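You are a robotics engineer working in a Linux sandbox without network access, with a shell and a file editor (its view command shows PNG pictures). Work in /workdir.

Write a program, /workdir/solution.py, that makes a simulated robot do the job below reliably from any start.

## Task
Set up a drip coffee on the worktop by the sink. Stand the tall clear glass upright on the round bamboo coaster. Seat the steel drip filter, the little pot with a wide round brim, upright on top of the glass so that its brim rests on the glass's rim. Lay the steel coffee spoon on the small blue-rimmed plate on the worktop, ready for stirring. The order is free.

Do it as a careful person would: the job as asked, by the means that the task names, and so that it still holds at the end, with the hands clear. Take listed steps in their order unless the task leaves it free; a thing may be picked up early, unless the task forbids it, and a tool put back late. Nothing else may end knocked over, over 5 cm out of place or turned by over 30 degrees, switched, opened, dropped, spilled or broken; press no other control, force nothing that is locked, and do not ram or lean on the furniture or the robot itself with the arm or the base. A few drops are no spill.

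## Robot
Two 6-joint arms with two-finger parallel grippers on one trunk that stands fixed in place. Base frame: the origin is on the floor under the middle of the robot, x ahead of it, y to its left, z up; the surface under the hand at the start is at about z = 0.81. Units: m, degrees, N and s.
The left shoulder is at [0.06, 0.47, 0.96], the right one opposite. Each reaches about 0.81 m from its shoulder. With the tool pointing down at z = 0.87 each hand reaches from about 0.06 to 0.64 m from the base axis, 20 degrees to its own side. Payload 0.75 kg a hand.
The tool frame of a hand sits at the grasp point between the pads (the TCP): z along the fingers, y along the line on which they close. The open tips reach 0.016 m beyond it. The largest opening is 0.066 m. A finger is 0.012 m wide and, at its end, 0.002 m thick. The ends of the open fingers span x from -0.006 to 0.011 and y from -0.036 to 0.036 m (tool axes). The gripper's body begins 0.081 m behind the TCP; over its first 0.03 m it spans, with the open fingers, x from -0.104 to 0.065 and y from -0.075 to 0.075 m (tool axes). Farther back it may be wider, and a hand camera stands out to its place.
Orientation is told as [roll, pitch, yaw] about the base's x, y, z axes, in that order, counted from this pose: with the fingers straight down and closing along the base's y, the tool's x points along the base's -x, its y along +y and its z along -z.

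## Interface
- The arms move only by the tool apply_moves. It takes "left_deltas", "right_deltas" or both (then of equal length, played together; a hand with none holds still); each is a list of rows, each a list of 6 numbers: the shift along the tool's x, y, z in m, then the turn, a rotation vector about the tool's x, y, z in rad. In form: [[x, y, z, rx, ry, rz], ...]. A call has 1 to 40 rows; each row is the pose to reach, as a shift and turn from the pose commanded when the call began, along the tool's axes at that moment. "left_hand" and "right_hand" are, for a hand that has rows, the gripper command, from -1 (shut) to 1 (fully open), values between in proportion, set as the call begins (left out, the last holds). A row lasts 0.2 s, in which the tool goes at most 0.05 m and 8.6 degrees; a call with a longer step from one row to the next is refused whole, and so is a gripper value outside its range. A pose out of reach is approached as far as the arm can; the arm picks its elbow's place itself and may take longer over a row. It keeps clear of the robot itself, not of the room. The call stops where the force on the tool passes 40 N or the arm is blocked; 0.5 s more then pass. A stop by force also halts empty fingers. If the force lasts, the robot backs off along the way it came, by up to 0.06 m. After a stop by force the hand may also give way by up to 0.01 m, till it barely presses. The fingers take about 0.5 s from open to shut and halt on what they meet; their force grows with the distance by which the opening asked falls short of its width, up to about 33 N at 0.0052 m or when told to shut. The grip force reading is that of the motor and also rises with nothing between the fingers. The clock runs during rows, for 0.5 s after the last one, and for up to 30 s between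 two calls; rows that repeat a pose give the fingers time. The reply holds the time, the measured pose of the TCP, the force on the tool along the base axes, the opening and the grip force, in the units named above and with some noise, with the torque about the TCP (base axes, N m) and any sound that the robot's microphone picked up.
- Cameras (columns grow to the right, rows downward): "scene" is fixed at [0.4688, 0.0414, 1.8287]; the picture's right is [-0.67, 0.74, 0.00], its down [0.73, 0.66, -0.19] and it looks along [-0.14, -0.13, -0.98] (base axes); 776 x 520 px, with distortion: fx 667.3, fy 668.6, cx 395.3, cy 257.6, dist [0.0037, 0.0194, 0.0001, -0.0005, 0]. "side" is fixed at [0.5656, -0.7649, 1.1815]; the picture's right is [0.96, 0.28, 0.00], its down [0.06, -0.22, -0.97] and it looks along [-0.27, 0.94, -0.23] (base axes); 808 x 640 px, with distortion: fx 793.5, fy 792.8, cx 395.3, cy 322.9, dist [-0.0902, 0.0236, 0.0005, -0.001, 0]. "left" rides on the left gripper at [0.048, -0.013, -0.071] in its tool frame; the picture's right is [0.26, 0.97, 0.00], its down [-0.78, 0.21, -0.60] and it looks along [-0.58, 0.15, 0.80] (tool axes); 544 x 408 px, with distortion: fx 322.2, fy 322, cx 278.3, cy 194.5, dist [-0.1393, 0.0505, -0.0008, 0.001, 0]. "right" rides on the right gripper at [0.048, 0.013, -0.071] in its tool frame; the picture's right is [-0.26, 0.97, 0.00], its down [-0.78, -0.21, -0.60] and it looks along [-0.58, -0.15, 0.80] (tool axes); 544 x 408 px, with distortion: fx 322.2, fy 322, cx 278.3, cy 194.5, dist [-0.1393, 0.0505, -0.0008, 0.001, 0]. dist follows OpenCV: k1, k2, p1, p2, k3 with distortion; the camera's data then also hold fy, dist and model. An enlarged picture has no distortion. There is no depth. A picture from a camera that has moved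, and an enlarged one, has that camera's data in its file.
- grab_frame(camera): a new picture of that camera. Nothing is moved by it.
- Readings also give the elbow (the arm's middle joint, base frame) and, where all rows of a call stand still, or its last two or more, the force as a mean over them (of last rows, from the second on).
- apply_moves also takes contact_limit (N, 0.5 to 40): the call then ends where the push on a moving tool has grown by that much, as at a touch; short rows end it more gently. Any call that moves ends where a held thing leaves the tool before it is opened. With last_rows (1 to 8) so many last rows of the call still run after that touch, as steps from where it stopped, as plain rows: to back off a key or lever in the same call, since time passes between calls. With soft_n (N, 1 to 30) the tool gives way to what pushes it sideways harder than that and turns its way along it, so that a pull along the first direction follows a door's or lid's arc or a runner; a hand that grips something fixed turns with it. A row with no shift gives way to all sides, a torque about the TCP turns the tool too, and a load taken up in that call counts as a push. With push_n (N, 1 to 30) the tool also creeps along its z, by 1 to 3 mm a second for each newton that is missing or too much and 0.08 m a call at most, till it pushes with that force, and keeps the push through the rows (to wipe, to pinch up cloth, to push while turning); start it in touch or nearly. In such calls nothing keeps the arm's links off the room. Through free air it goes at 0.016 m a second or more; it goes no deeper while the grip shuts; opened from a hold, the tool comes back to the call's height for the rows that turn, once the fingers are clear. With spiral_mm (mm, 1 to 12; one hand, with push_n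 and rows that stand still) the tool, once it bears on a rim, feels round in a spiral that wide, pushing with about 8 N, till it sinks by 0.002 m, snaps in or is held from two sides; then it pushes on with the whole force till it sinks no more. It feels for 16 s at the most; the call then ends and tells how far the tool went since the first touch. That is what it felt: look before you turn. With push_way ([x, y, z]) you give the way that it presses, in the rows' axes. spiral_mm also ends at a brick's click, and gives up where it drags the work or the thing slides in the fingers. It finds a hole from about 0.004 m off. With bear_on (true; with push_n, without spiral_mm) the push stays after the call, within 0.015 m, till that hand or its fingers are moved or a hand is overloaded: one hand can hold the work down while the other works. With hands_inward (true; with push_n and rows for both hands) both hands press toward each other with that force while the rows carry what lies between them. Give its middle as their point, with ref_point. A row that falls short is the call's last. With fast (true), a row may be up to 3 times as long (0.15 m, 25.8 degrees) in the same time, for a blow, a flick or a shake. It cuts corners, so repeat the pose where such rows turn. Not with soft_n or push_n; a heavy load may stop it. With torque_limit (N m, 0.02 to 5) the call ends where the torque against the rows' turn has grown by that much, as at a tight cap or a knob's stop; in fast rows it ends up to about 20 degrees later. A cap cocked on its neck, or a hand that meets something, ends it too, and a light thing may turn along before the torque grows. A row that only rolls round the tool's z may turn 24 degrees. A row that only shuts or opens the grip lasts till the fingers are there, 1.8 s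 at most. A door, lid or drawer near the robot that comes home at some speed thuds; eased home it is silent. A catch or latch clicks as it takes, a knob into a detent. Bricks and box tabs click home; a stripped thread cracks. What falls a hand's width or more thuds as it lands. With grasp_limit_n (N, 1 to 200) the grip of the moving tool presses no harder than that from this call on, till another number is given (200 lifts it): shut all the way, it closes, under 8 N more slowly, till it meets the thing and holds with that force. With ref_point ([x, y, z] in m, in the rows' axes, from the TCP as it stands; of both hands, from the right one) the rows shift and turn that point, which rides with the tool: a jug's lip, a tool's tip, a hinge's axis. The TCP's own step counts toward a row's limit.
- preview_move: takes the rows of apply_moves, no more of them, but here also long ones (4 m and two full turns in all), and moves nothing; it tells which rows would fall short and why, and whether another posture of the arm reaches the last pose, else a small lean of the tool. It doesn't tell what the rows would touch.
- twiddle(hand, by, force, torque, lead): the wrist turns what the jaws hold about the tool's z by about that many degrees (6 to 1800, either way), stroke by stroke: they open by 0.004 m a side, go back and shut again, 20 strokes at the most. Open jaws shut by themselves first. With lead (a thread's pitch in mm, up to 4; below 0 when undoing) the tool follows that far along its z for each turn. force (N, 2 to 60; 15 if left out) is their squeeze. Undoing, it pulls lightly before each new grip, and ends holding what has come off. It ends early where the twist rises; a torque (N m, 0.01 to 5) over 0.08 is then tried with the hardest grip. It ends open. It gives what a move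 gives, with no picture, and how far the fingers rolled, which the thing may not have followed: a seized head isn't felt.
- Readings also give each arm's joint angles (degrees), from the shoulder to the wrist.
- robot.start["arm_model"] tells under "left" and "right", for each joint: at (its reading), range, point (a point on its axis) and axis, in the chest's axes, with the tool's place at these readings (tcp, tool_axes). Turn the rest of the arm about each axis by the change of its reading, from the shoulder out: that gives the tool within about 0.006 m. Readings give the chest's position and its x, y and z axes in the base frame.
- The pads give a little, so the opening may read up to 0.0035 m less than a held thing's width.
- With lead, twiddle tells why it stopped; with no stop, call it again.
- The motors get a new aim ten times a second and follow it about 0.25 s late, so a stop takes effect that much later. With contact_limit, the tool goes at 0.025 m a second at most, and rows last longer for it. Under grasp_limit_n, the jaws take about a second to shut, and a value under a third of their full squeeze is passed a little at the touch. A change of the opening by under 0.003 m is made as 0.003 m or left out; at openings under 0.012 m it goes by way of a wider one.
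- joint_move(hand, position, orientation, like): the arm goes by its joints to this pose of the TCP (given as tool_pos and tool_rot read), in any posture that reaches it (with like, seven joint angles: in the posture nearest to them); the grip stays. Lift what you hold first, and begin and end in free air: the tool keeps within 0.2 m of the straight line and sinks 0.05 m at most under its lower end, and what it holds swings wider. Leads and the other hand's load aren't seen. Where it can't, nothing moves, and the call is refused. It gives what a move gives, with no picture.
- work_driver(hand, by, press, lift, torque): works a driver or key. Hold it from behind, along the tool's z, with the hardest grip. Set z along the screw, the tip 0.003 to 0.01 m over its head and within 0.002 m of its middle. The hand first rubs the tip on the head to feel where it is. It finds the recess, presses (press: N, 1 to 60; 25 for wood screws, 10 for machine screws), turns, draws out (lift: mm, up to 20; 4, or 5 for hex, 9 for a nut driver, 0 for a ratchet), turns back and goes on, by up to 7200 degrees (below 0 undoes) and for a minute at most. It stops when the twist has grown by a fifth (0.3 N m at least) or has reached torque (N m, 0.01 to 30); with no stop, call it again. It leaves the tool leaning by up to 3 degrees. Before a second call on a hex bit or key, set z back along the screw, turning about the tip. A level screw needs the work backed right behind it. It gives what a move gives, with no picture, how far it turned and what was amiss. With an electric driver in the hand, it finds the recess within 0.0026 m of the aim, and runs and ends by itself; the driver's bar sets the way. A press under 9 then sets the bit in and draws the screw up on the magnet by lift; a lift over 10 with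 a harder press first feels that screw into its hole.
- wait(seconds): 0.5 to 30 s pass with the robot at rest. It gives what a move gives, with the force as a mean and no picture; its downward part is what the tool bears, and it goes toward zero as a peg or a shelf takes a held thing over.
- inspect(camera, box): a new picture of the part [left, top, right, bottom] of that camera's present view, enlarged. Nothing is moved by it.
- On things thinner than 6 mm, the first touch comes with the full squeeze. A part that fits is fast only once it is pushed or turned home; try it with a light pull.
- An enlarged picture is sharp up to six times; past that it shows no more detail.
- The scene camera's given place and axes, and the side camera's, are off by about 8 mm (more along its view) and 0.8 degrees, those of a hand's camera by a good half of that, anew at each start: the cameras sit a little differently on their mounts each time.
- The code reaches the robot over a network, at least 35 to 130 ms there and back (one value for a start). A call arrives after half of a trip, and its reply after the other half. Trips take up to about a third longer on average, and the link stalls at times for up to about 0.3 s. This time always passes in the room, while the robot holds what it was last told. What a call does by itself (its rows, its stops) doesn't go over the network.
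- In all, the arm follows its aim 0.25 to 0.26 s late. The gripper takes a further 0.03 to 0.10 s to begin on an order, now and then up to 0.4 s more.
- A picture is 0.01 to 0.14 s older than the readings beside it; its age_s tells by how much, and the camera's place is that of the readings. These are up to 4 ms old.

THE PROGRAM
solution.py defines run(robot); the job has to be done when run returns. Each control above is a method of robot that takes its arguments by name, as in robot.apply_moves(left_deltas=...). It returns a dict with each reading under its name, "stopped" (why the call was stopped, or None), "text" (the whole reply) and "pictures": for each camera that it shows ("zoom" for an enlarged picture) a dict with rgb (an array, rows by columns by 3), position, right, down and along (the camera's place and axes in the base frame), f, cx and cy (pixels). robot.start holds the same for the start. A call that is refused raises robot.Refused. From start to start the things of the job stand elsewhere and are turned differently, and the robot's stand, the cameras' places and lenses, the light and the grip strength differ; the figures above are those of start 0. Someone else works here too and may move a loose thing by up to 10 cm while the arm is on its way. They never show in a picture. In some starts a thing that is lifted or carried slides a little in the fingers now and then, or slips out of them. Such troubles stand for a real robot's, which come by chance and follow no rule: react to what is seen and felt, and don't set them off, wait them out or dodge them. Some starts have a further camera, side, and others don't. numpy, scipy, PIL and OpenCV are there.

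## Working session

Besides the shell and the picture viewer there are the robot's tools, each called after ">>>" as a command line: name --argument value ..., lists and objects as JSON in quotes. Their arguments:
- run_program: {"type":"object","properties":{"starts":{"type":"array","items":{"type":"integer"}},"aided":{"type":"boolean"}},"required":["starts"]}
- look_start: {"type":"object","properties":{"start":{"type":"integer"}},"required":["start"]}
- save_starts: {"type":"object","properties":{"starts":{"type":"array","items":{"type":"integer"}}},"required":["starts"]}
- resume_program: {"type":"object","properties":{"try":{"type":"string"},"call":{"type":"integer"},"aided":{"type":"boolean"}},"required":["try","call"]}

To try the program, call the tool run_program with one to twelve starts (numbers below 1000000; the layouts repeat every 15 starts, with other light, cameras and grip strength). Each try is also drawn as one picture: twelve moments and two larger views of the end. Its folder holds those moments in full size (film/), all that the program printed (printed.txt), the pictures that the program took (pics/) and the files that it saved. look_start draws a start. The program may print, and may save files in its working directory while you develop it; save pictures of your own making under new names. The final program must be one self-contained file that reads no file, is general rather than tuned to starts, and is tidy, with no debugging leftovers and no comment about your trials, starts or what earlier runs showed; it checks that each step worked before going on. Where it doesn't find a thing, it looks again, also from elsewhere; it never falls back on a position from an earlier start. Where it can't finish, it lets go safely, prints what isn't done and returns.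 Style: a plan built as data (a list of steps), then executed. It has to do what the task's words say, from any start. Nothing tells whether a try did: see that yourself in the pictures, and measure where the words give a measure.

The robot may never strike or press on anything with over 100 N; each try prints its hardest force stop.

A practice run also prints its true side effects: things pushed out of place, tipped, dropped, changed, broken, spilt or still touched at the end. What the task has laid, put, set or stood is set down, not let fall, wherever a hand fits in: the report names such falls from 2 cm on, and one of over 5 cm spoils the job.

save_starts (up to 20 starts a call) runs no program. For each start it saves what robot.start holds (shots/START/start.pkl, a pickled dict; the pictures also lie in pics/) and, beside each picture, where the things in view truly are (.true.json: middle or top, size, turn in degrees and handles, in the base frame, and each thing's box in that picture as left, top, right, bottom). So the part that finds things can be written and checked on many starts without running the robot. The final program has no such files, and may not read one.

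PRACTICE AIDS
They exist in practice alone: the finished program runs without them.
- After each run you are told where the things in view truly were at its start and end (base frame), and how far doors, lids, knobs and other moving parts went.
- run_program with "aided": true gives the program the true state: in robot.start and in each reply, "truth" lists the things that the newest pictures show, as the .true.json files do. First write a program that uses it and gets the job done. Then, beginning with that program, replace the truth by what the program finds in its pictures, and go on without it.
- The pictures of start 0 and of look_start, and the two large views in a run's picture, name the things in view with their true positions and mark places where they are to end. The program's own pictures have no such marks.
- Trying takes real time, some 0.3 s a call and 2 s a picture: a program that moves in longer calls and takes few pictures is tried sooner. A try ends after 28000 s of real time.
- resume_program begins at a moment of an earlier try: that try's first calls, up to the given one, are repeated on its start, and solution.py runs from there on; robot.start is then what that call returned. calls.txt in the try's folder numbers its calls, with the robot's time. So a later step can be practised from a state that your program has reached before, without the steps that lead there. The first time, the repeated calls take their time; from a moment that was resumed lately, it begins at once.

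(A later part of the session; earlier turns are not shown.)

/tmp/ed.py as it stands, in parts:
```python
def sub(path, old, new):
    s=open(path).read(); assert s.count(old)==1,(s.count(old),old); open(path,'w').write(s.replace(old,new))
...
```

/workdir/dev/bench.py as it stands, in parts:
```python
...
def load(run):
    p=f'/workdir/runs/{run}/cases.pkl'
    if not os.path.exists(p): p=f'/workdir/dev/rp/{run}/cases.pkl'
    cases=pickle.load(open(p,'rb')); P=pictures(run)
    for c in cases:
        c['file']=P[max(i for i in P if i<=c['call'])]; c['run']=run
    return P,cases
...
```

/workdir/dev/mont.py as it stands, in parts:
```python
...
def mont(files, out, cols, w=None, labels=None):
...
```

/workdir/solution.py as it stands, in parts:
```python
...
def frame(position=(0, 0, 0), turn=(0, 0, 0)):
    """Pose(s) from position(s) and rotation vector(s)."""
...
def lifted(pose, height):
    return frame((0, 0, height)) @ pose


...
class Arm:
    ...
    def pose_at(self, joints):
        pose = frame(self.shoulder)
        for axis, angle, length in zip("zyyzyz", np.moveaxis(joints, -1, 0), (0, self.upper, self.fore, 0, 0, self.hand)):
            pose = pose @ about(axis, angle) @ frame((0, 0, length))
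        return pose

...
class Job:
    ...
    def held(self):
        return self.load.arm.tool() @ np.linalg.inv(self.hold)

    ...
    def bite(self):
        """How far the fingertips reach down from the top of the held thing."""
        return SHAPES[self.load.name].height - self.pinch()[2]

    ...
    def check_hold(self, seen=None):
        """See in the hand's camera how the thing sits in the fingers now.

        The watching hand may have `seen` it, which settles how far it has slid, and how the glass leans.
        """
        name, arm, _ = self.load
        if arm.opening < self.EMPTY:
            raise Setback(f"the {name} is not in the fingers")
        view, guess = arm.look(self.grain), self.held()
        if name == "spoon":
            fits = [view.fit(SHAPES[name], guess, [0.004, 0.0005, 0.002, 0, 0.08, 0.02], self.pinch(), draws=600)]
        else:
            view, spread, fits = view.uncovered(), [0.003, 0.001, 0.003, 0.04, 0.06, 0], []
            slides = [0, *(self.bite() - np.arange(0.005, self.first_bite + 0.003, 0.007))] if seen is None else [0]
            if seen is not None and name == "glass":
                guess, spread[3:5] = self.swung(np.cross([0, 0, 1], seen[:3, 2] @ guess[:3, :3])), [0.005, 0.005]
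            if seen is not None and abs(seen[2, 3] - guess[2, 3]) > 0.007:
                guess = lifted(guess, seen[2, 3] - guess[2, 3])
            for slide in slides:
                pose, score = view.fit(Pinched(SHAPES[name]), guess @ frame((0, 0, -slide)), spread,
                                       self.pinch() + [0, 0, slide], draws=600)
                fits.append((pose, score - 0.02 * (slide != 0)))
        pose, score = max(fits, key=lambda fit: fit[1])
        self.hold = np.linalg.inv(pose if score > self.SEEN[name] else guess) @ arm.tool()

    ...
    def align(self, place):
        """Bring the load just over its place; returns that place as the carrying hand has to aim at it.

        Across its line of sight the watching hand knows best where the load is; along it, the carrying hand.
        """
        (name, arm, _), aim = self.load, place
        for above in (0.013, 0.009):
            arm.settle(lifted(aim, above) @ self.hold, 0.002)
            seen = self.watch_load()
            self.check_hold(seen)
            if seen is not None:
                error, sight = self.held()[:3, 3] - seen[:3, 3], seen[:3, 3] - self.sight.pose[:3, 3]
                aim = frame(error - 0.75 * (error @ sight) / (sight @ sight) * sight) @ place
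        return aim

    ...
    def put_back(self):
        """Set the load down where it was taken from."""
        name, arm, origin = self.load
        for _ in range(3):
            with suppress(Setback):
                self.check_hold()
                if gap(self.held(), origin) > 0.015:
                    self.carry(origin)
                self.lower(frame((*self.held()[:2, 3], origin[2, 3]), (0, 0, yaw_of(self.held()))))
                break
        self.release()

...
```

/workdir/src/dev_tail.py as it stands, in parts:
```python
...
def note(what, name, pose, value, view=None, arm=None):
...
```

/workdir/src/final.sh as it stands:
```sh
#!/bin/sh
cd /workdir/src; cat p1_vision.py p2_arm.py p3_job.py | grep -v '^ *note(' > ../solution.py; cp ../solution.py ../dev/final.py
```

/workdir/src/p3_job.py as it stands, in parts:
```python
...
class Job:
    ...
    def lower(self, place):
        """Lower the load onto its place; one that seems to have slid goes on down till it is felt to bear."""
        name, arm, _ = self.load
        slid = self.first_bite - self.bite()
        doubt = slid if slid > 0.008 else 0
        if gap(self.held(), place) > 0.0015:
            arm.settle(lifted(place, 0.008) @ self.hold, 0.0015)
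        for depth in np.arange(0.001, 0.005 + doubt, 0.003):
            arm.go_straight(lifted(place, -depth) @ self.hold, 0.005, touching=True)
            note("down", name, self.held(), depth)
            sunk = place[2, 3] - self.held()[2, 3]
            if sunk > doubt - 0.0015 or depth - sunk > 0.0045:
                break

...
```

>>> run_program --starts '[100,101,102,103,104,105,106,107,108,109,110,111]' --aided false

```text
start 100: the program ran to its end; ended at 221 s after 121 calls; force stops 0; side effects: none; picture: runs/016_start100/film.png
truly, at the start (base frame, m): tall glass middle [0.55, -0.146, 0.868], turned 135.0 degrees; bamboo coaster middle [0.33, -0.097, 0.813], turned 170.0 degrees; drip coffee filter middle [0.353, 0.039, 0.843], turned 94.0 degrees; coffee spoon middle [0.397, 0.171, 0.815], turned 180.0 degrees; small plate middle [0.536, 0.02, 0.821], turned -83.0 degrees; muddy lime middle [0.37, -0.269, 0.828], turned -90.0 degrees; muddy lime middle [0.42, -0.209, 0.829], turned -90.0 degrees
truly, at the end (base frame, m): tall glass middle [0.33, -0.097, 0.874], turned 137.0 degrees; bamboo coaster middle [0.33, -0.097, 0.813], turned 170.0 degrees; drip coffee filter middle [0.333, -0.1, 0.96], turned 102.0 degrees; coffee spoon middle [0.535, 0.018, 0.834], turned -49.0 degrees; small plate middle [0.536, 0.02, 0.821], turned -83.0 degrees; muddy lime middle [0.37, -0.269, 0.828], turned -90.0 degrees
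truly, parts that move: soap pump slides from 0 (shut) to 14 (open) mm: -0 at the start, -0 to -0 on the way, -0 at the end; tomato ketchup bottle flip lid turns from 0 (shut) to 150 (open) degrees: -0 at the start, -0 to -0 on the way, -0 at the end; top window-side drawer slides from 0 (shut) to 360 (open) mm: -0 at the start, -0 to -0 on the way, -0 at the end
glass on the coaster: done
spoon on the plate: done
filter on the glass: done

start 101: the program ran to its end; ended at 254 s after 142 calls; force stops 0; side effects: none; picture: runs/016_start101/film.png
truly, at the start (base frame, m): tall glass middle [0.55, -0.212, 0.868], turned -162.0 degrees; bamboo coaster middle [0.312, -0.139, 0.813], turned -57.0 degrees; drip coffee filter middle [0.36, 0.04, 0.843], turned 170.0 degrees; coffee spoon middle [0.47, 0.151, 0.815], turned -5.0 degrees; small plate middle [0.529, -0.018, 0.821], turned -1.0 degrees; muddy lime middle [0.42, -0.218, 0.829], turned -90.0 degrees; dish brush middle [0.4, 0.45, 0.83], turned -90.0 degrees; muddy lime middle [0.37, -0.278, 0.828], turned -90.0 degrees; sink tap spout middle [0.692, -0.912, 1.154], turned to 0.0 degrees (shut 0.0, open 60.0)
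truly, at the end (base frame, m): tall glass middle [0.311, -0.142, 0.874], turned -159.0 degrees; bamboo coaster middle [0.312, -0.139, 0.813], turned -57.0 degrees; drip coffee filter middle [0.315, -0.143, 0.96], turned 152.0 degrees; coffee spoon middle [0.514, -0.007, 0.83], turned -50.0 degrees; small plate middle [0.529, -0.018, 0.821], turned -1.0 degrees; dish brush middle [0.4, 0.45, 0.83], turned -90.0 degrees; muddy lime middle [0.37, -0.278, 0.828], turned -90.0 degrees; wiping cloth middle [0.49, 0.751, 0.816], its own corners [[0.371, 0.786, 0.813], [0.372, 0.782, 0.82], [0.589, 0.818, 0.819], [0.588, 0.822, 0.813]], 53% lying open; muddy lime middle [0.42, -0.218, 0.829], turned -90.0 degrees
truly, parts that move: sink tap spout turns from 0 (shut) to 60 (open) degrees: 0 at the start, 0 to 0 on the way, 0 at the end; soap pump slides from 0 (shut) to 14 (open) mm: -0 at the start, -0 to -0 on the way, -0 at the end; top window-side drawer slides from 0 (shut) to 360 (open) mm: -0 at the start, -0 to -0 on the way, -0 at the end
Setback: the glass is not where it was seen
glass on the coaster: done
spoon on the plate: done
filter on the glass: done

start 102: the program ran to its end; ended at 308 s after 169 calls; force stops 0; side effects: none; picture: runs/016_start102/film.png
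truly, at the start (base frame, m): tall glass middle [0.537, -0.031, 0.868], turned -116.0 degrees; bamboo coaster middle [0.297, -0.045, 0.813], turned 94.0 degrees; drip coffee filter middle [0.331, 0.111, 0.843], turned -100.0 degrees; coffee spoon middle [0.307, 0.31, 0.815], turned 120.0 degrees; small plate middle [0.553, 0.166, 0.821], turned 102.0 degrees; bag of lemons middle [0.744, -0.648, 1.236], turned -90.0 degrees; dish brush middle [0.4, 0.45, 0.83], turned -90.0 degrees; soap pump middle [0.756, -0.56, 0.965], slid to -0.0 (shut 0.0, open 0.014); sink tap spout middle [0.692, -0.912, 1.154], turned to 0.0 degrees (shut 0.0, open 60.0); rice bowl middle [0.44, -0.572, 0.656], turned -90.0 degrees; bag of chayote middle [0.745, -0.47, 1.234], turned -90.0 degrees; small plate middle [0.46, -0.73, 0.639], turned -90.0 degrees
truly, at the end (base frame, m): tall glass middle [0.296, -0.044, 0.874], turned -150.0 degrees; bamboo coaster middle [0.297, -0.045, 0.813], turned 94.0 degrees; drip coffee filter middle [0.296, -0.042, 0.96], turned -131.0 degrees; coffee spoon middle [0.558, 0.15, 0.83], turned 132.0 degrees; small plate middle [0.553, 0.166, 0.821], turned 102.0 degrees; dish brush middle [0.4, 0.45, 0.83], turned -90.0 degrees; wiping cloth middle [0.49, 0.751, 0.816], its own corners [[0.371, 0.786, 0.813], [0.372, 0.782, 0.82], [0.589, 0.818, 0.819], [0.588, 0.823, 0.813]], 53% lying open; flask cup middle [0.73, 0.59, 1.042], turned -90.0 degrees; tomato ketchup bottle flip lid middle [0.73, 0.485, 1.01], turned to -0.0 degrees (shut 0.0, open 150.0); kumquat syrup jar lid middle [0.69, 0.69, 0.895], turned -90.0 degrees; bag of chayote middle [0.745, -0.47, 1.234], turned -90.0 degrees
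truly, parts that move: soap pump slides from 0 (shut) to 14 (open) mm: -0 at the start, -0 to -0 on the way, -0 at the end; sink tap spout turns from 0 (shut) to 60 (open) degrees: 0 at the start, 0 to 0 on the way, 0 at the end; top window-side drawer slides from 0 (shut) to 360 (open) mm: -0 at the start, -0 to -0 on the way, -0 at the end; tomato ketchup bottle flip lid turns from 0 (shut) to 150 (open) degrees: -0 at the start, -0 to -0 on the way, -0 at the end
Setback: the glass is sliding out of the fingers
Setback: the glass is not where it was seen
glass on the coaster: done
spoon on the plate: done
filter on the glass: done

start 103: the program ran to its end; ended at 209 s after 124 calls; force stops 0; side effects: none; picture: runs/016_start103/film.png
truly, at the start (base frame, m): tall glass middle [0.578, -0.036, 0.868], turned -42.0 degrees; bamboo coaster middle [0.35, 0.061, 0.813], turned 118.0 degrees; drip coffee filter middle [0.3, 0.202, 0.843], turned 30.0 degrees; coffee spoon middle [0.41, 0.318, 0.815], turned 168.0 degrees; small plate middle [0.556, 0.18, 0.821], turned -97.0 degrees; dish brush middle [0.4, 0.5, 0.83], turned -90.0 degrees; opened fish sauce bottle cap middle [0.72, 0.31, 1.004], turned -90.0 degrees; bag of lemons middle [0.744, -0.598, 1.236], turned -90.0 degrees; opened fish sauce bottle middle [0.72, 0.31, 0.91], turned -90.0 degrees; sink tap spout middle [0.692, -0.862, 1.154], turned to 0.0 degrees (shut 0.0, open 60.0); mung bean jar lid middle [0.71, 0.43, 0.915], turned -90.0 degrees; muddy lime middle [0.42, -0.044, 0.829], turned -90.0 degrees; soap pump middle [0.756, -0.51, 0.965], slid to -0.0 (shut 0.0, open 0.014); mung bean jar middle [0.71, 0.43, 0.865], turned -90.0 degrees; small plate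 middle [0.46, -0.68, 0.639], turned -90.0 degrees; rice bowl middle [0.44, -0.522, 0.656], turned -90.0 degrees
truly, at the end (base frame, m): tall glass middle [0.351, 0.058, 0.874], turned -44.0 degrees; bamboo coaster middle [0.35, 0.061, 0.813], turned 118.0 degrees; drip coffee filter middle [0.351, 0.059, 0.96], turned -5.0 degrees; coffee spoon middle [0.568, 0.167, 0.83], turned 142.0 degrees; small plate middle [0.556, 0.18, 0.821], turned -97.0 degrees; dish brush middle [0.4, 0.5, 0.83], turned -90.0 degrees; wiping cloth middle [0.49, 0.801, 0.816], its own corners [[0.371, 0.836, 0.813], [0.372, 0.832, 0.82], [0.589, 0.868, 0.819], [0.588, 0.873, 0.813]], 53% lying open; tomato ketchup bottle flip lid middle [0.73, 0.535, 1.01], turned to -0.0 degrees (shut 0.0, open 150.0); flask cup middle [0.73, 0.64, 1.042], turned -90.0 degrees; bag of lemons middle [0.744, -0.598, 1.236], turned -90.0 degrees
truly, parts that move: sink tap spout turns from 0 (shut) to 60 (open) degrees: 0 at the start, 0 to 0 on the way, 0 at the end; soap pump slides from 0 (shut) to 14 (open) mm: -0 at the start, -0 to -0 on the way, -0 at the end; tomato ketchup bottle flip lid turns from 0 (shut) to 150 (open) degrees: -0 at the start, -0 to -0 on the way, -0 at the end; top window-side drawer slides from 0 (shut) to 360 (open) mm: -0 at the start, -0 to -0 on the way, -0 at the end
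glass on the coaster: done
spoon on the plate: done
filter on the glass: done

start 104: the program ran to its end; ended at 213 s after 122 calls; force stops 0; side effects: none; picture: runs/016_start104/film.png
truly, at the start (base frame, m): tall glass middle [0.549, -0.032, 0.868], turned 56.0 degrees; bamboo coaster middle [0.32, 0.037, 0.813], turned -7.0 degrees; drip coffee filter middle [0.298, 0.149, 0.843], turned -91.0 degrees; coffee spoon middle [0.41, 0.161, 0.815], turned -85.0 degrees; small plate middle [0.573, 0.261, 0.821], turned -72.0 degrees; dish brush middle [0.4, 0.5, 0.83], turned -90.0 degrees; sink tap spout middle [0.692, -0.862, 1.154], turned to 0.0 degrees (shut 0.0, open 60.0); bag of lemons middle [0.744, -0.598, 1.236], turned -90.0 degrees; opened fish sauce bottle cap middle [0.72, 0.31, 1.004], turned -90.0 degrees; soap pump middle [0.756, -0.51, 0.965], slid to -0.0 (shut 0.0, open 0.014); muddy lime middle [0.42, -0.091, 0.829], turned -90.0 degrees; small plate middle [0.46, -0.68, 0.639], turned -90.0 degrees; opened fish sauce bottle middle [0.72, 0.31, 0.91], turned -90.0 degrees; rice bowl middle [0.44, -0.522, 0.656], turned -90.0 degrees; mung bean jar lid middle [0.71, 0.43, 0.915], turned -90.0 degrees
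truly, at the end (base frame, m): tall glass middle [0.32, 0.037, 0.874], turned 43.0 degrees; bamboo coaster middle [0.32, 0.037, 0.813], turned -7.0 degrees; drip coffee filter middle [0.317, 0.038, 0.96], turned -114.0 degrees; coffee spoon middle [0.558, 0.265, 0.83], turned -32.0 degrees; small plate middle [0.573, 0.261, 0.821], turned -72.0 degrees; dish brush middle [0.4, 0.5, 0.83], turned -90.0 degrees; wiping cloth middle [0.49, 0.801, 0.816], its own corners [[0.371, 0.836, 0.813], [0.372, 0.832, 0.82], [0.589, 0.868, 0.819], [0.588, 0.872, 0.813]], 53% lying open; tomato ketchup bottle flip lid middle [0.73, 0.535, 1.01], turned to -0.0 degrees (shut 0.0, open 150.0); flask cup middle [0.73, 0.64, 1.042], turned -90.0 degrees
truly, parts that move: sink tap spout turns from 0 (shut) to 60 (open) degrees: 0 at the start, 0 to 0 on the way, 0 at the end; soap pump slides from 0 (shut) to 14 (open) mm: -0 at the start, -0 to -0 on the way, -0 at the end; tomato ketchup bottle flip lid turns from 0 (shut) to 150 (open) degrees: -0 at the start, -0 to -0 on the way, -0 at the end; top window-side drawer slides from 0 (shut) to 360 (open) mm: -0 at the start, -0 to -0 on the way, -0 at the end
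glass on the coaster: done
spoon on the plate: done
filter on the glass: done

start 105: the program ran to its end; ended at 227 s after 128 calls; force stops 0; side effects: none; picture: runs/016_start105/film.png
truly, at the start (base frame, m): tall glass middle [0.57, -0.18, 0.868], turned 31.0 degrees; bamboo coaster middle [0.308, -0.092, 0.813], turned 112.0 degrees; drip coffee filter middle [0.293, 0.041, 0.843], turned -162.0 degrees; coffee spoon middle [0.419, 0.2, 0.815], turned 148.0 degrees; small plate middle [0.505, -0.006, 0.821], turned -4.0 degrees; muddy lime middle [0.391, -0.24, 0.829], turned -90.0 degrees; muddy lime middle [0.341, -0.3, 0.828], turned -90.0 degrees
truly, at the end (base frame, m): tall glass middle [0.309, -0.093, 0.874], turned 37.0 degrees; bamboo coaster middle [0.308, -0.092, 0.813], turned 112.0 degrees; drip coffee filter middle [0.306, -0.095, 0.96], turned -148.0 degrees; coffee spoon middle [0.511, -0.024, 0.83], turned 131.0 degrees; small plate middle [0.505, -0.007, 0.821], turned -3.0 degrees; dish brush middle [0.4, 0.5, 0.83], turned -90.0 degrees; muddy lime middle [0.341, -0.3, 0.828], turned -90.0 degrees; muddy lime middle [0.391, -0.24, 0.829], turned -90.0 degrees; wiping cloth middle [0.49, 0.801, 0.816], its own corners [[0.371, 0.836, 0.813], [0.372, 0.832, 0.82], [0.589, 0.868, 0.819], [0.588, 0.872, 0.813]], 53% lying open; tomato ketchup bottle flip lid middle [0.73, 0.535, 1.01], turned to -0.0 degrees (shut 0.0, open 150.0)
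truly, parts that move: tomato ketchup bottle flip lid turns from 0 (shut) to 150 (open) degrees: -0 at the start, -0 to -0 on the way, -0 at the end; soap pump slides from 0 (shut) to 14 (open) mm: -0 at the start, -0 to -0 on the way, -0 at the end; top window-side drawer slides from 0 (shut) to 360 (open) mm: -0 at the start, -0 to -0 on the way, -0 at the end
glass on the coaster: done
spoon on the plate: done
filter on the glass: done

start 106: the program ran to its end; ended at 211 s after 124 calls; force stops 0; side effects: none; picture: runs/016_start106/film.png
truly, at the start (base frame, m): tall glass middle [0.59, -0.158, 0.868], turned -54.0 degrees; bamboo coaster middle [0.31, -0.094, 0.813], turned -38.0 degrees; drip coffee filter middle [0.337, 0.073, 0.843], turned -130.0 degrees; coffee spoon middle [0.478, 0.217, 0.815], turned -2.0 degrees; small plate middle [0.531, 0.08, 0.821], turned 48.0 degrees; muddy lime middle [0.42, -0.151, 0.829], turned -90.0 degrees; sink tap spout middle [0.692, -0.862, 1.154], turned to 0.0 degrees (shut 0.0, open 60.0); muddy lime middle [0.37, -0.211, 0.828], turned -90.0 degrees; bag of lemons middle [0.744, -0.598, 1.236], turned -90.0 degrees
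truly, at the end (base frame, m): tall glass middle [0.311, -0.098, 0.874], turned -38.0 degrees; bamboo coaster middle [0.31, -0.094, 0.813], turned -38.0 degrees; drip coffee filter middle [0.311, -0.1, 0.96], turned -131.0 degrees; coffee spoon middle [0.519, 0.089, 0.83], turned -27.0 degrees; small plate middle [0.532, 0.08, 0.821], turned 47.0 degrees; dish brush middle [0.4, 0.5, 0.83], turned -90.0 degrees; muddy lime middle [0.37, -0.211, 0.828], turned -90.0 degrees; bag of lemons middle [0.744, -0.598, 1.236], turned -90.0 degrees
truly, parts that move: sink tap spout turns from 0 (shut) to 60 (open) degrees: 0 at the start, 0 to 0 on the way, 0 at the end; soap pump slides from 0 (shut) to 14 (open) mm: -0 at the start, -0 to -0 on the way, -0 at the end; top window-side drawer slides from 0 (shut) to 360 (open) mm: -0 at the start, -0 to -0 on the way, -0 at the end; tomato ketchup bottle flip lid turns from 0 (shut) to 150 (open) degrees: -0 at the start, -0 to -0 on the way, -0 at the end
glass on the coaster: done
spoon on the plate: done
filter on the glass: done

start 107: the program ran to its end; ended at 258 s after 140 calls; force stops 0; side effects: none; picture: runs/016_start107/film.png
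truly, at the start (base frame, m): tall glass middle [0.547, -0.059, 0.868], turned -56.0 degrees; bamboo coaster middle [0.299, -0.039, 0.813], turned 138.0 degrees; drip coffee filter middle [0.313, 0.182, 0.843], turned 84.0 degrees; coffee spoon middle [0.388, 0.315, 0.815], turned 6.0 degrees; small plate middle [0.516, 0.128, 0.821], turned 61.0 degrees; sink tap spout middle [0.692, -0.862, 1.154], turned to 0.0 degrees (shut 0.0, open 60.0); bag of lemons middle [0.744, -0.598, 1.236], turned -90.0 degrees; dish brush middle [0.4, 0.5, 0.83], turned -90.0 degrees; muddy lime middle [0.42, -0.096, 0.829], turned -90.0 degrees; soap pump middle [0.756, -0.51, 0.965], slid to -0.0 (shut 0.0, open 0.014); small plate middle [0.46, -0.68, 0.639], turned -90.0 degrees; rice bowl middle [0.44, -0.522, 0.656], turned -90.0 degrees; opened fish sauce bottle cap middle [0.72, 0.31, 1.004], turned -90.0 degrees
truly, at the end (base frame, m): tall glass middle [0.298, -0.041, 0.874], turned -61.0 degrees; bamboo coaster middle [0.299, -0.039, 0.813], turned 138.0 degrees; drip coffee filter middle [0.297, -0.038, 0.96], turned 46.0 degrees; coffee spoon middle [0.514, 0.122, 0.835], turned -30.0 degrees; small plate middle [0.516, 0.128, 0.821], turned 61.0 degrees; dish brush middle [0.4, 0.5, 0.83], turned -90.0 degrees; wiping cloth middle [0.49, 0.801, 0.816], its own corners [[0.371, 0.836, 0.813], [0.372, 0.832, 0.82], [0.589, 0.868, 0.819], [0.588, 0.872, 0.813]], 53% lying open
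truly, parts that move: sink tap spout turns from 0 (shut) to 60 (open) degrees: 0 at the start, 0 to 0 on the way, 0 at the end; soap pump slides from 0 (shut) to 14 (open) mm: -0 at the start, -0 to -0 on the way, -0 at the end; tomato ketchup bottle flip lid turns from 0 (shut) to 150 (open) degrees: -0 at the start, -0 to -0 on the way, -0 at the end; top window-side drawer slides from 0 (shut) to 360 (open) mm: -0 at the start, -0 to -0 on the way, -0 at the end
Setback: the glass is not where it was seen
glass on the coaster: done
spoon on the plate: done
filter on the glass: done

start 108: the program ran to its end; ended at 215 s after 118 calls; force stops 0; side effects: none; picture: runs/016_start108/film.png
truly, at the start (base frame, m): tall glass middle [0.474, -0.216, 0.868], turned 23.0 degrees; bamboo coaster middle [0.319, -0.107, 0.813], turned -92.0 degrees; drip coffee filter middle [0.341, 0.113, 0.843], turned -83.0 degrees; coffee spoon middle [0.469, 0.217, 0.815], turned -77.0 degrees; small plate middle [0.569, 0.01, 0.821], turned -3.0 degrees; muddy lime middle [0.391, -0.24, 0.829], turned -90.0 degrees; sink tap spout middle [0.692, -0.862, 1.154], turned to 0.0 degrees (shut 0.0, open 60.0); muddy lime middle [0.341, -0.3, 0.828], turned -90.0 degrees
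truly, at the end (base frame, m): tall glass middle [0.32, -0.108, 0.874], turned 49.0 degrees; bamboo coaster middle [0.319, -0.107, 0.813], turned -93.0 degrees; drip coffee filter middle [0.321, -0.111, 0.96], turned -115.0 degrees; coffee spoon middle [0.569, 0.009, 0.835], turned -30.0 degrees; small plate middle [0.569, 0.01, 0.821], turned -3.0 degrees; dish brush middle [0.4, 0.5, 0.83], turned -90.0 degrees; muddy lime middle [0.341, -0.3, 0.828], turned -90.0 degrees; muddy lime middle [0.391, -0.24, 0.829], turned -90.0 degrees; wiping cloth middle [0.49, 0.801, 0.816], its own corners [[0.371, 0.836, 0.813], [0.372, 0.832, 0.82], [0.589, 0.868, 0.819], [0.588, 0.872, 0.813]], 53% lying open
truly, parts that move: sink tap spout turns from 0 (shut) to 60 (open) degrees: 0 at the start, 0 to 0 on the way, 0 at the end; soap pump slides from 0 (shut) to 14 (open) mm: -0 at the start, -0 to -0 on the way, -0 at the end; top window-side drawer slides from 0 (shut) to 360 (open) mm: -0 at the start, -0 to -0 on the way, -0 at the end; tomato ketchup bottle flip lid turns from 0 (shut) to 150 (open) degrees: -0 at the start, -0 to -0 on the way, -0 at the end
glass on the coaster: done
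spoon on the plate: done
filter on the glass: done

start 109: the program ran to its end; ended at 223 s after 126 calls; force stops 0; side effects: none; picture: runs/016_start109/film.png
truly, at the start (base frame, m): tall glass middle [0.541, -0.125, 0.868], turned 8.0 degrees; bamboo coaster middle [0.3, -0.086, 0.813], turned -140.0 degrees; drip coffee filter middle [0.353, 0.058, 0.843], turned -160.0 degrees; coffee spoon middle [0.339, 0.228, 0.815], turned -58.0 degrees; small plate middle [0.533, 0.056, 0.821], turned -147.0 degrees; muddy lime middle [0.42, -0.132, 0.829], turned -90.0 degrees; muddy lime middle [0.37, -0.192, 0.828], turned -90.0 degrees
truly, at the end (base frame, m): tall glass middle [0.301, -0.086, 0.874], turned 0.0 degrees; bamboo coaster middle [0.3, -0.086, 0.813], turned -140.0 degrees; drip coffee filter middle [0.301, -0.089, 0.96], turned -153.0 degrees; coffee spoon middle [0.517, 0.067, 0.83], turned -39.0 degrees; small plate middle [0.533, 0.056, 0.821], turned -147.0 degrees; dish brush middle [0.4, 0.5, 0.83], turned -90.0 degrees; muddy lime middle [0.37, -0.192, 0.828], turned -90.0 degrees
truly, parts that move: top window-side drawer slides from 0 (shut) to 360 (open) mm: -0 at the start, -0 to -0 on the way, -0 at the end; tomato ketchup bottle flip lid turns from 0 (shut) to 150 (open) degrees: -0 at the start, -0 to -0 on the way, -0 at the end
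glass on the coaster: done
spoon on the plate: done
filter on the glass: done

start 110: the program ran to its end; ended at 213 s after 119 calls; force stops 0; side effects: none; picture: runs/016_start110/film.png
truly, at the start (base frame, m): tall glass middle [0.56, -0.09, 0.868], turned 39.0 degrees; bamboo coaster middle [0.356, -0.105, 0.813], turned -171.0 degrees; drip coffee filter middle [0.398, 0.07, 0.843], turned -104.0 degrees; coffee spoon middle [0.473, 0.252, 0.815], turned 37.0 degrees; small plate middle [0.604, 0.055, 0.821], turned 1.0 degrees; dish brush middle [0.45, 0.5, 0.83], turned -90.0 degrees; muddy lime middle [0.47, -0.159, 0.829], turned -90.0 degrees; sink tap spout middle [0.742, -0.862, 1.154], turned to 0.0 degrees (shut 0.0, open 60.0)
truly, at the end (base frame, m): tall glass middle [0.358, -0.104, 0.874], turned 40.0 degrees; bamboo coaster middle [0.356, -0.105, 0.813], turned -171.0 degrees; drip coffee filter middle [0.357, -0.109, 0.96], turned -126.0 degrees; coffee spoon middle [0.599, 0.054, 0.834], turned -40.0 degrees; small plate middle [0.604, 0.055, 0.821], turned 1.0 degrees; dish brush middle [0.45, 0.5, 0.83], turned -90.0 degrees; muddy lime middle [0.42, -0.219, 0.828], turned -90.0 degrees
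truly, parts that move: sink tap spout turns from 0 (shut) to 60 (open) degrees: 0 at the start, 0 to 0 on the way, 0 at the end; top window-side drawer slides from 0 (shut) to 360 (open) mm: -0 at the start, -0 to -0 on the way, -0 at the end
glass on the coaster: done
spoon on the plate: done
filter on the glass: done

start 111: the program ran to its end; ended at 215 s after 123 calls; force stops 0; side effects: none; picture: runs/016_start111/film.png
truly, at the start (base frame, m): tall glass middle [0.569, -0.167, 0.868], turned 154.0 degrees; bamboo coaster middle [0.347, -0.027, 0.813], turned -86.0 degrees; drip coffee filter middle [0.302, 0.098, 0.843], turned 70.0 degrees; coffee spoon middle [0.308, 0.249, 0.815], turned -106.0 degrees; small plate middle [0.522, 0.231, 0.821], turned -1.0 degrees; sink tap spout middle [0.692, -0.862, 1.154], turned to 0.0 degrees (shut 0.0, open 60.0); muddy lime middle [0.42, -0.147, 0.829], turned -90.0 degrees; bag of lemons middle [0.744, -0.598, 1.236], turned -90.0 degrees; muddy lime middle [0.37, -0.207, 0.828], turned -90.0 degrees; dish brush middle [0.4, 0.5, 0.83], turned -90.0 degrees
truly, at the end (base frame, m): tall glass middle [0.345, -0.028, 0.874], turned 155.0 degrees; bamboo coaster middle [0.347, -0.027, 0.813], turned -86.0 degrees; drip coffee filter middle [0.348, -0.026, 0.96], turned 42.0 degrees; coffee spoon middle [0.509, 0.244, 0.83], turned -60.0 degrees; small plate middle [0.522, 0.231, 0.821], turned -1.0 degrees; dish brush middle [0.4, 0.5, 0.83], turned -90.0 degrees; muddy lime middle [0.37, -0.207, 0.828], turned -90.0 degrees; wiping cloth middle [0.49, 0.801, 0.816], its own corners [[0.371, 0.836, 0.813], [0.372, 0.832, 0.82], [0.589, 0.868, 0.819], [0.588, 0.873,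 0.813]], 53% lying open; tomato ketchup bottle flip lid middle [0.73, 0.535, 1.01], turned to -0.0 degrees (shut 0.0, open 150.0)
truly, parts that move: sink tap spout turns from 0 (shut) to 60 (open) degrees: 0 at the start, 0 to 0 on the way, 0 at the end; tomato ketchup bottle flip lid turns from 0 (shut) to 150 (open) degrees: -0 at the start, -0 to -0 on the way, -0 at the end; soap pump slides from 0 (shut) to 14 (open) mm: -0 at the start, -0 to -0 on the way, -0 at the end; top window-side drawer slides from 0 (shut) to 360 (open) mm: -0 at the start, -0 to -0 on the way, -0 at the end
glass on the coaster: done
spoon on the plate: done
filter on the glass: done
```

View /workdir/runs/016_start102/film.png

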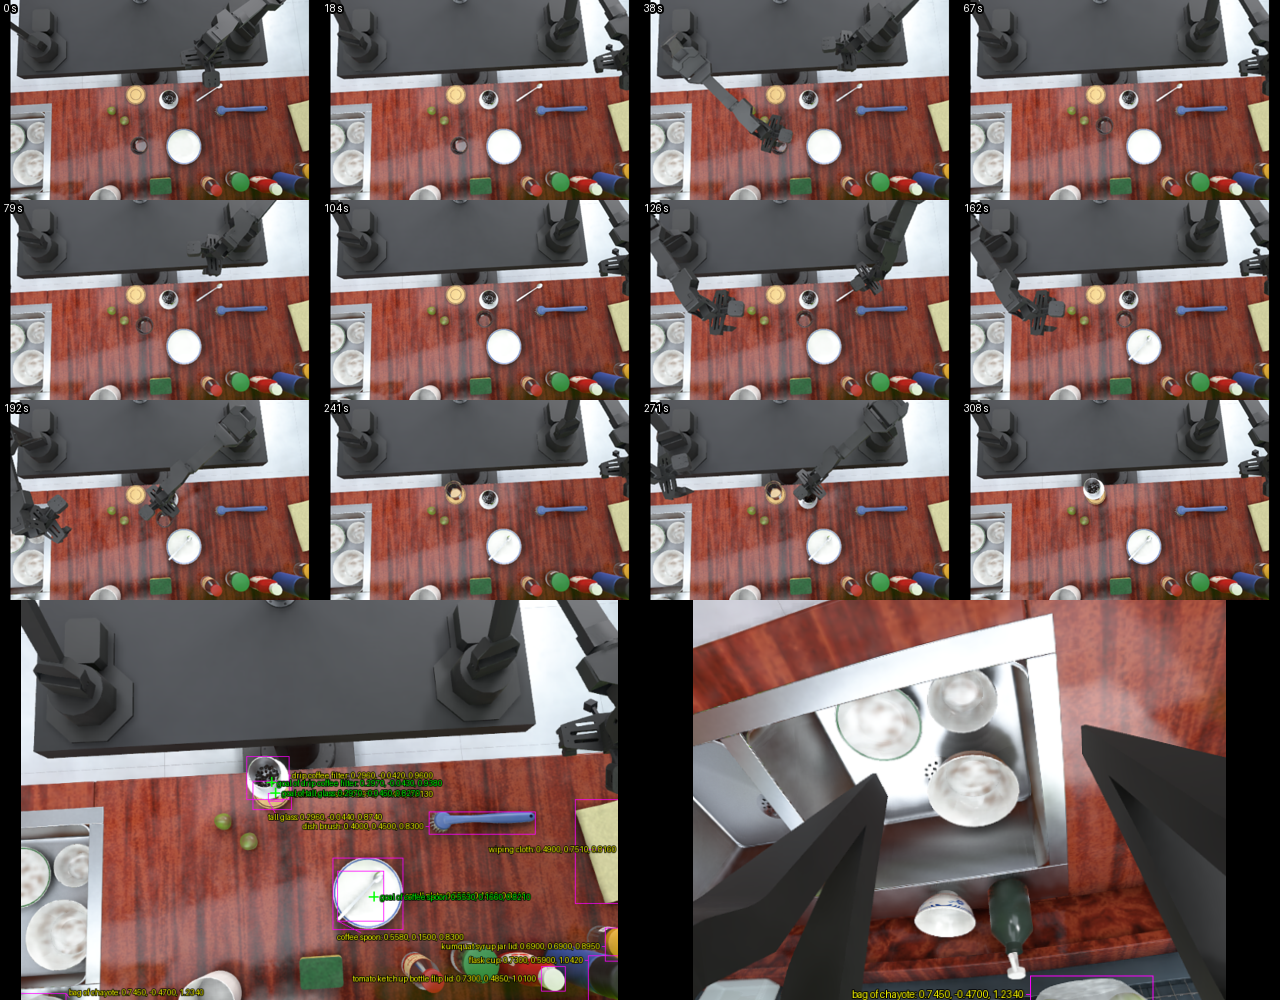

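```bash
cd /workdir; ls runs/016_start102/film runs/016_start102; ls runs/016_start102/pics | tail -12; cat dev/mont.py
```

```text
runs/016_start102:
calls.txt
film
film.png
pics
printed.txt
solution.py

runs/016_start102/film:
00_0s.png
01_18s.png
02_38s.png
03_67s.png
04_79s.png
05_104s.png
06_126s.png
07_162s.png
08_192s.png
09_241s.png
10_271s.png
11_308s.png
186_left.json
186_left.png
190_zoom.json
190_zoom.png
191_left.json
191_left.png
198_scene.json
198_scene.png
199_zoom.json
199_zoom.png
200_zoom.json
200_zoom.png
import sys, cv2, numpy as np
def mont(files, out, cols, w=None, labels=None):
    ims=[cv2.imread(f) if isinstance(f,str) else f for f in files]
    if w: ims=[cv2.resize(i,(w,int(i.shape[0]*w/i.shape[1])),interpolation=cv2.INTER_AREA if w<i.shape[1] else cv2.INTER_CUBIC) for i in ims]
    H=max(i.shape[0] for i in ims); W=max(i.shape[1] for i in ims)
    rows=(len(ims)+cols-1)//cols
    M=np.zeros((rows*H,cols*W,3),np.uint8)
    for k,i in enumerate(ims):
        r,c=divmod(k,cols); M[r*H:r*H+i.shape[0],c*W:c*W+i.shape[1]]=i
        if labels: cv2.putText(M,str(labels[k]),(c*W+4,r*H+18),0,0.6,(0,255,255),2)
    cv2.imwrite(out,M)
if __name__=='__main__':
    mont(sys.argv[4:],sys.argv[1],int(sys.argv[2]),int(sys.argv[3]) or None,[f.split('/')[-1][:-4] for f in sys.argv[4:]])
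```

```bash
cd /workdir; cat > dev/ends.py <<'E'
import sys,glob; sys.path.insert(0,'/workdir/dev')
from mont import mont
import cv2
F=[];L=[]
for d in sorted(glob.glob(f'/workdir/runs/{sys.argv[1]}_start*')):
    z=sorted(glob.glob(d+'/pics/*_zoom.png'))[-2:]
    for f in z:
        F.append(cv2.resize(cv2.imread(f),(300,200),interpolation=cv2.INTER_AREA)); L.append(d.split('start')[1])
mont(F,f'/workdir/v/ends{sys.argv[1]}.png',6,None,L)
E
python3 dev/ends.py 016
```

```text
(no output)
```

View /workdir/v/ends016.png

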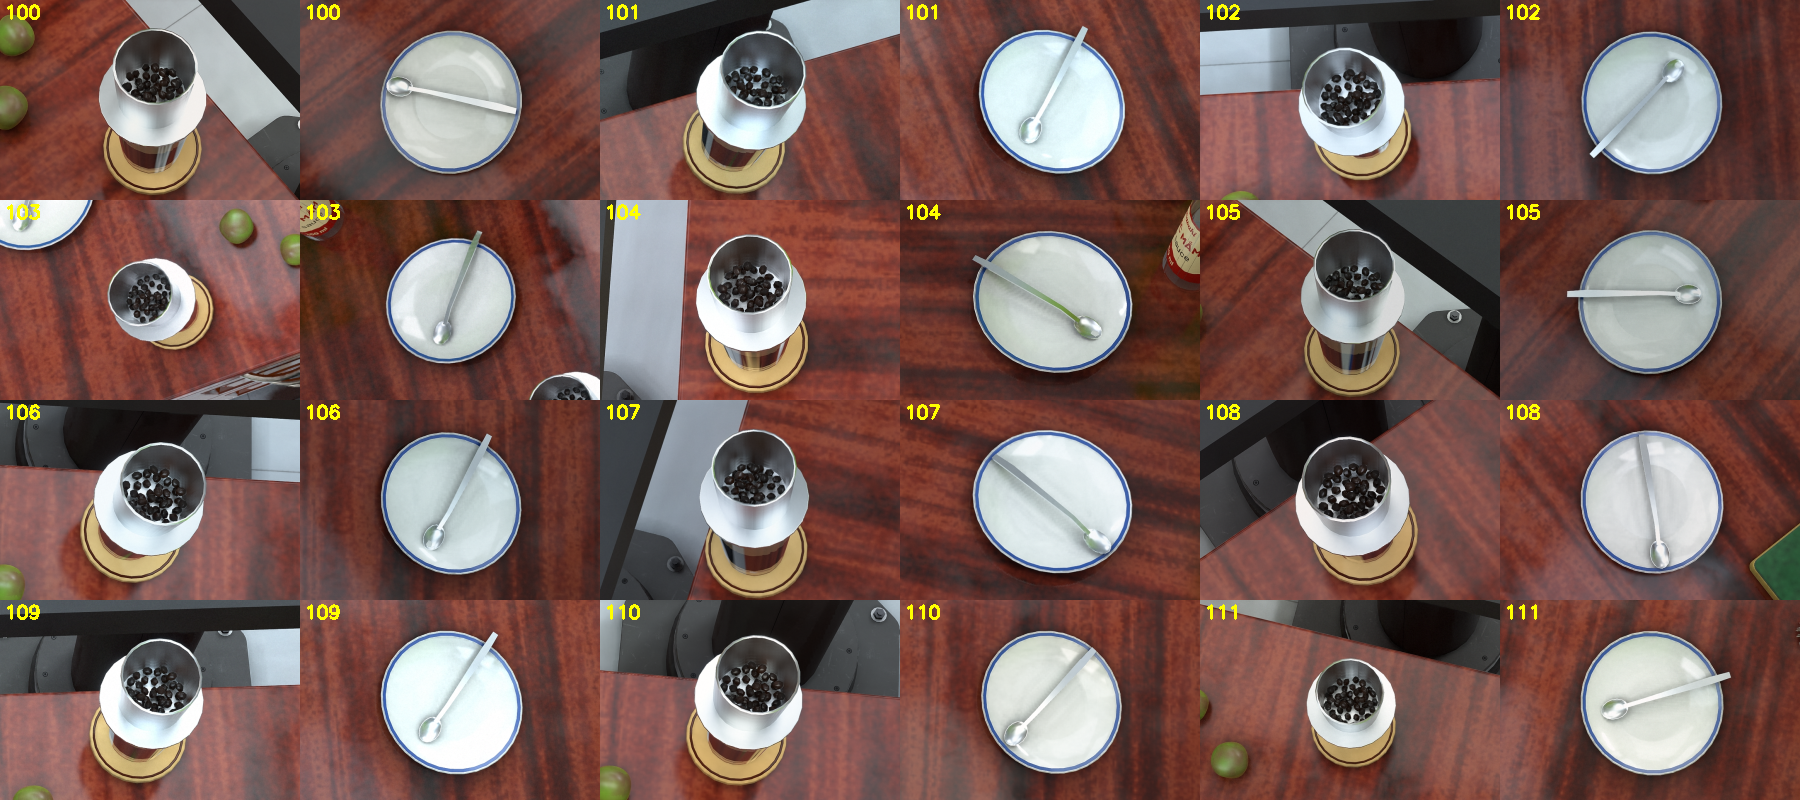

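```bash
cd /workdir; awk 'length>120{print FNR": "$0}' solution.py; python3 - <<'E'
import ast,re,collections
src=open('/workdir/solution.py').read()
t=ast.parse(src)
words=collections.Counter(re.findall(r'[A-Za-z_]\w*',src))
for n in ast.walk(t):
    if isinstance(n,(ast.FunctionDef,ast.ClassDef)) and words[n.name]<2 and not n.name.startswith('__'): print('unused def',n.name)
    if isinstance(n,ast.FunctionDef):
        st={x.id for x in ast.walk(n) if isinstance(x,ast.Name) and isinstance(x.ctx,ast.Store)}|{a.arg for a in n.args.args}
        ld={x.id for x in ast.walk(n) if isinstance(x,ast.Name) and isinstance(x.ctx,ast.Load)}
        u=st-ld-{'_','self'}
        if u: print(n.name,'unused',u)
    if isinstance(n,ast.Attribute) and isinstance(n.ctx,ast.Store) and words[n.attr]<2: print('unused attr',n.attr)
    if isinstance(n,ast.Name) and isinstance(n.ctx,ast.Store) and n.id.isupper() and words[n.id]<2: print('unused const',n.id)
E
cat /tmp/ed.py
```

```text
431:                 fine = [(p - r) / (2 * (p - 2 * q + r) - 1e-9) for p, q, r in (match[a - 1:a + 2, b], match[a, b - 1:b + 2])]
432:                 pairs.append([self.points[i, j], self.points[top + a + half, left + b + half] + self.CELL * np.r_[fine, 0]])
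549:         for axis, angle, length in zip("zyyzyz", np.moveaxis(joints, -1, 0), (0, self.upper, self.fore, 0, 0, self.hand)):
969:         guesses = [lifted(self.held(), height) for height in ((0,) if name == "spoon" else (0, -0.01, 0.01, 0.02, 0.03))]
unused def run
outline unused {'eye'}
outline unused {'eye'}
align unused {'name'}
lower unused {'name'}
put_back unused {'name', 'arm'}
def sub(path, old, new):
    s=open(path).read(); assert s.count(old)==1,(s.count(old),old); open(path,'w').write(s.replace(old,new))
p1,p2,p3=('/workdir/src/'+n+'.py' for n in('p1_vision','p2_arm','p3_job'))
```

```bash
cd /workdir; python3 - <<'E'
exec(open('/tmp/ed.py').read())
sub(p1,'''                fine = [(p - r) / (2 * (p - 2 * q + r) - 1e-9) for p, q, r in (match[a - 1:a + 2, b], match[a, b - 1:b + 2])]
                pairs.append([self.points[i, j], self.points[top + a + half, left + b + half] + self.CELL * np.r_[fine, 0]])
''','''                flanks = match[a - 1:a + 2, b], match[a, b - 1:b + 2]
                fine = self.CELL * np.r_[[(p - r) / (2 * (p - 2 * q + r) - 1e-9) for p, q, r in flanks], 0]
                pairs.append([self.points[i, j], self.points[top + a + half, left + b + half] + fine])
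''')
sub(p2,'''        pose = frame(self.shoulder)
        for axis, angle, length in zip("zyyzyz", np.moveaxis(joints, -1, 0), (0, self.upper, self.fore, 0, 0, self.hand)):
''','''        pose, lengths = frame(self.shoulder), (0, self.upper, self.fore, 0, 0, self.hand)
        for axis, angle, length in zip("zyyzyz", np.moveaxis(joints, -1, 0), lengths):
''')
sub(p3,'''        guesses = [lifted(self.held(), height) for height in ((0,) if name == "spoon" else (0, -0.01, 0.01, 0.02, 0.03))]
''','''        heights = (0,) if name == "spoon" else (0, -0.01, 0.01, 0.02, 0.03)
        guesses = [lifted(self.held(), height) for height in heights]
''')
sub(p3,'''        (name, arm, _), aim = self.load, place
''','''        arm, aim = self.load.arm, place
''')
sub(p3,'''        name, arm, _ = self.load
        slid = self.first_bite - self.bite()
''','''        arm, slid = self.load.arm, self.first_bite - self.bite()
''')
sub(p3,'''note("down", name,''','''note("down", self.load.name,''')
sub(p3,'''        name, arm, origin = self.load
        for _ in range(3):
''','''        origin = self.load.origin
        for _ in range(3):
''')
E
sh src/final.sh; python3 -m py_compile solution.py; awk 'length>120{print FNR": "$0}' solution.py; diff runs/016_start100/solution.py solution.py
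```

```text
431,432c431,433
<                 fine = [(p - r) / (2 * (p - 2 * q + r) - 1e-9) for p, q, r in (match[a - 1:a + 2, b], match[a, b - 1:b + 2])]
<                 pairs.append([self.points[i, j], self.points[top + a + half, left + b + half] + self.CELL * np.r_[fine, 0]])
---
>                 flanks = match[a - 1:a + 2, b], match[a, b - 1:b + 2]
>                 fine = self.CELL * np.r_[[(p - r) / (2 * (p - 2 * q + r) - 1e-9) for p, q, r in flanks], 0]
>                 pairs.append([self.points[i, j], self.points[top + a + half, left + b + half] + fine])
548,549c549,550
<         pose = frame(self.shoulder)
<         for axis, angle, length in zip("zyyzyz", np.moveaxis(joints, -1, 0), (0, self.upper, self.fore, 0, 0, self.hand)):
---
>         pose, lengths = frame(self.shoulder), (0, self.upper, self.fore, 0, 0, self.hand)
>         for axis, angle, length in zip("zyyzyz", np.moveaxis(joints, -1, 0), lengths):
969c970,971
<         guesses = [lifted(self.held(), height) for height in ((0,) if name == "spoon" else (0, -0.01, 0.01, 0.02, 0.03))]
---
>         heights = (0,) if name == "spoon" else (0, -0.01, 0.01, 0.02, 0.03)
>         guesses = [lifted(self.held(), height) for height in heights]
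1066c1068
<         (name, arm, _), aim = self.load, place
---
>         arm, aim = self.load.arm, place
1078,1079c1080
<         name, arm, _ = self.load
<         slid = self.first_bite - self.bite()
---
>         arm, slid = self.load.arm, self.first_bite - self.bite()
1097c1098
<         name, arm, origin = self.load
---
>         origin = self.load.origin
```

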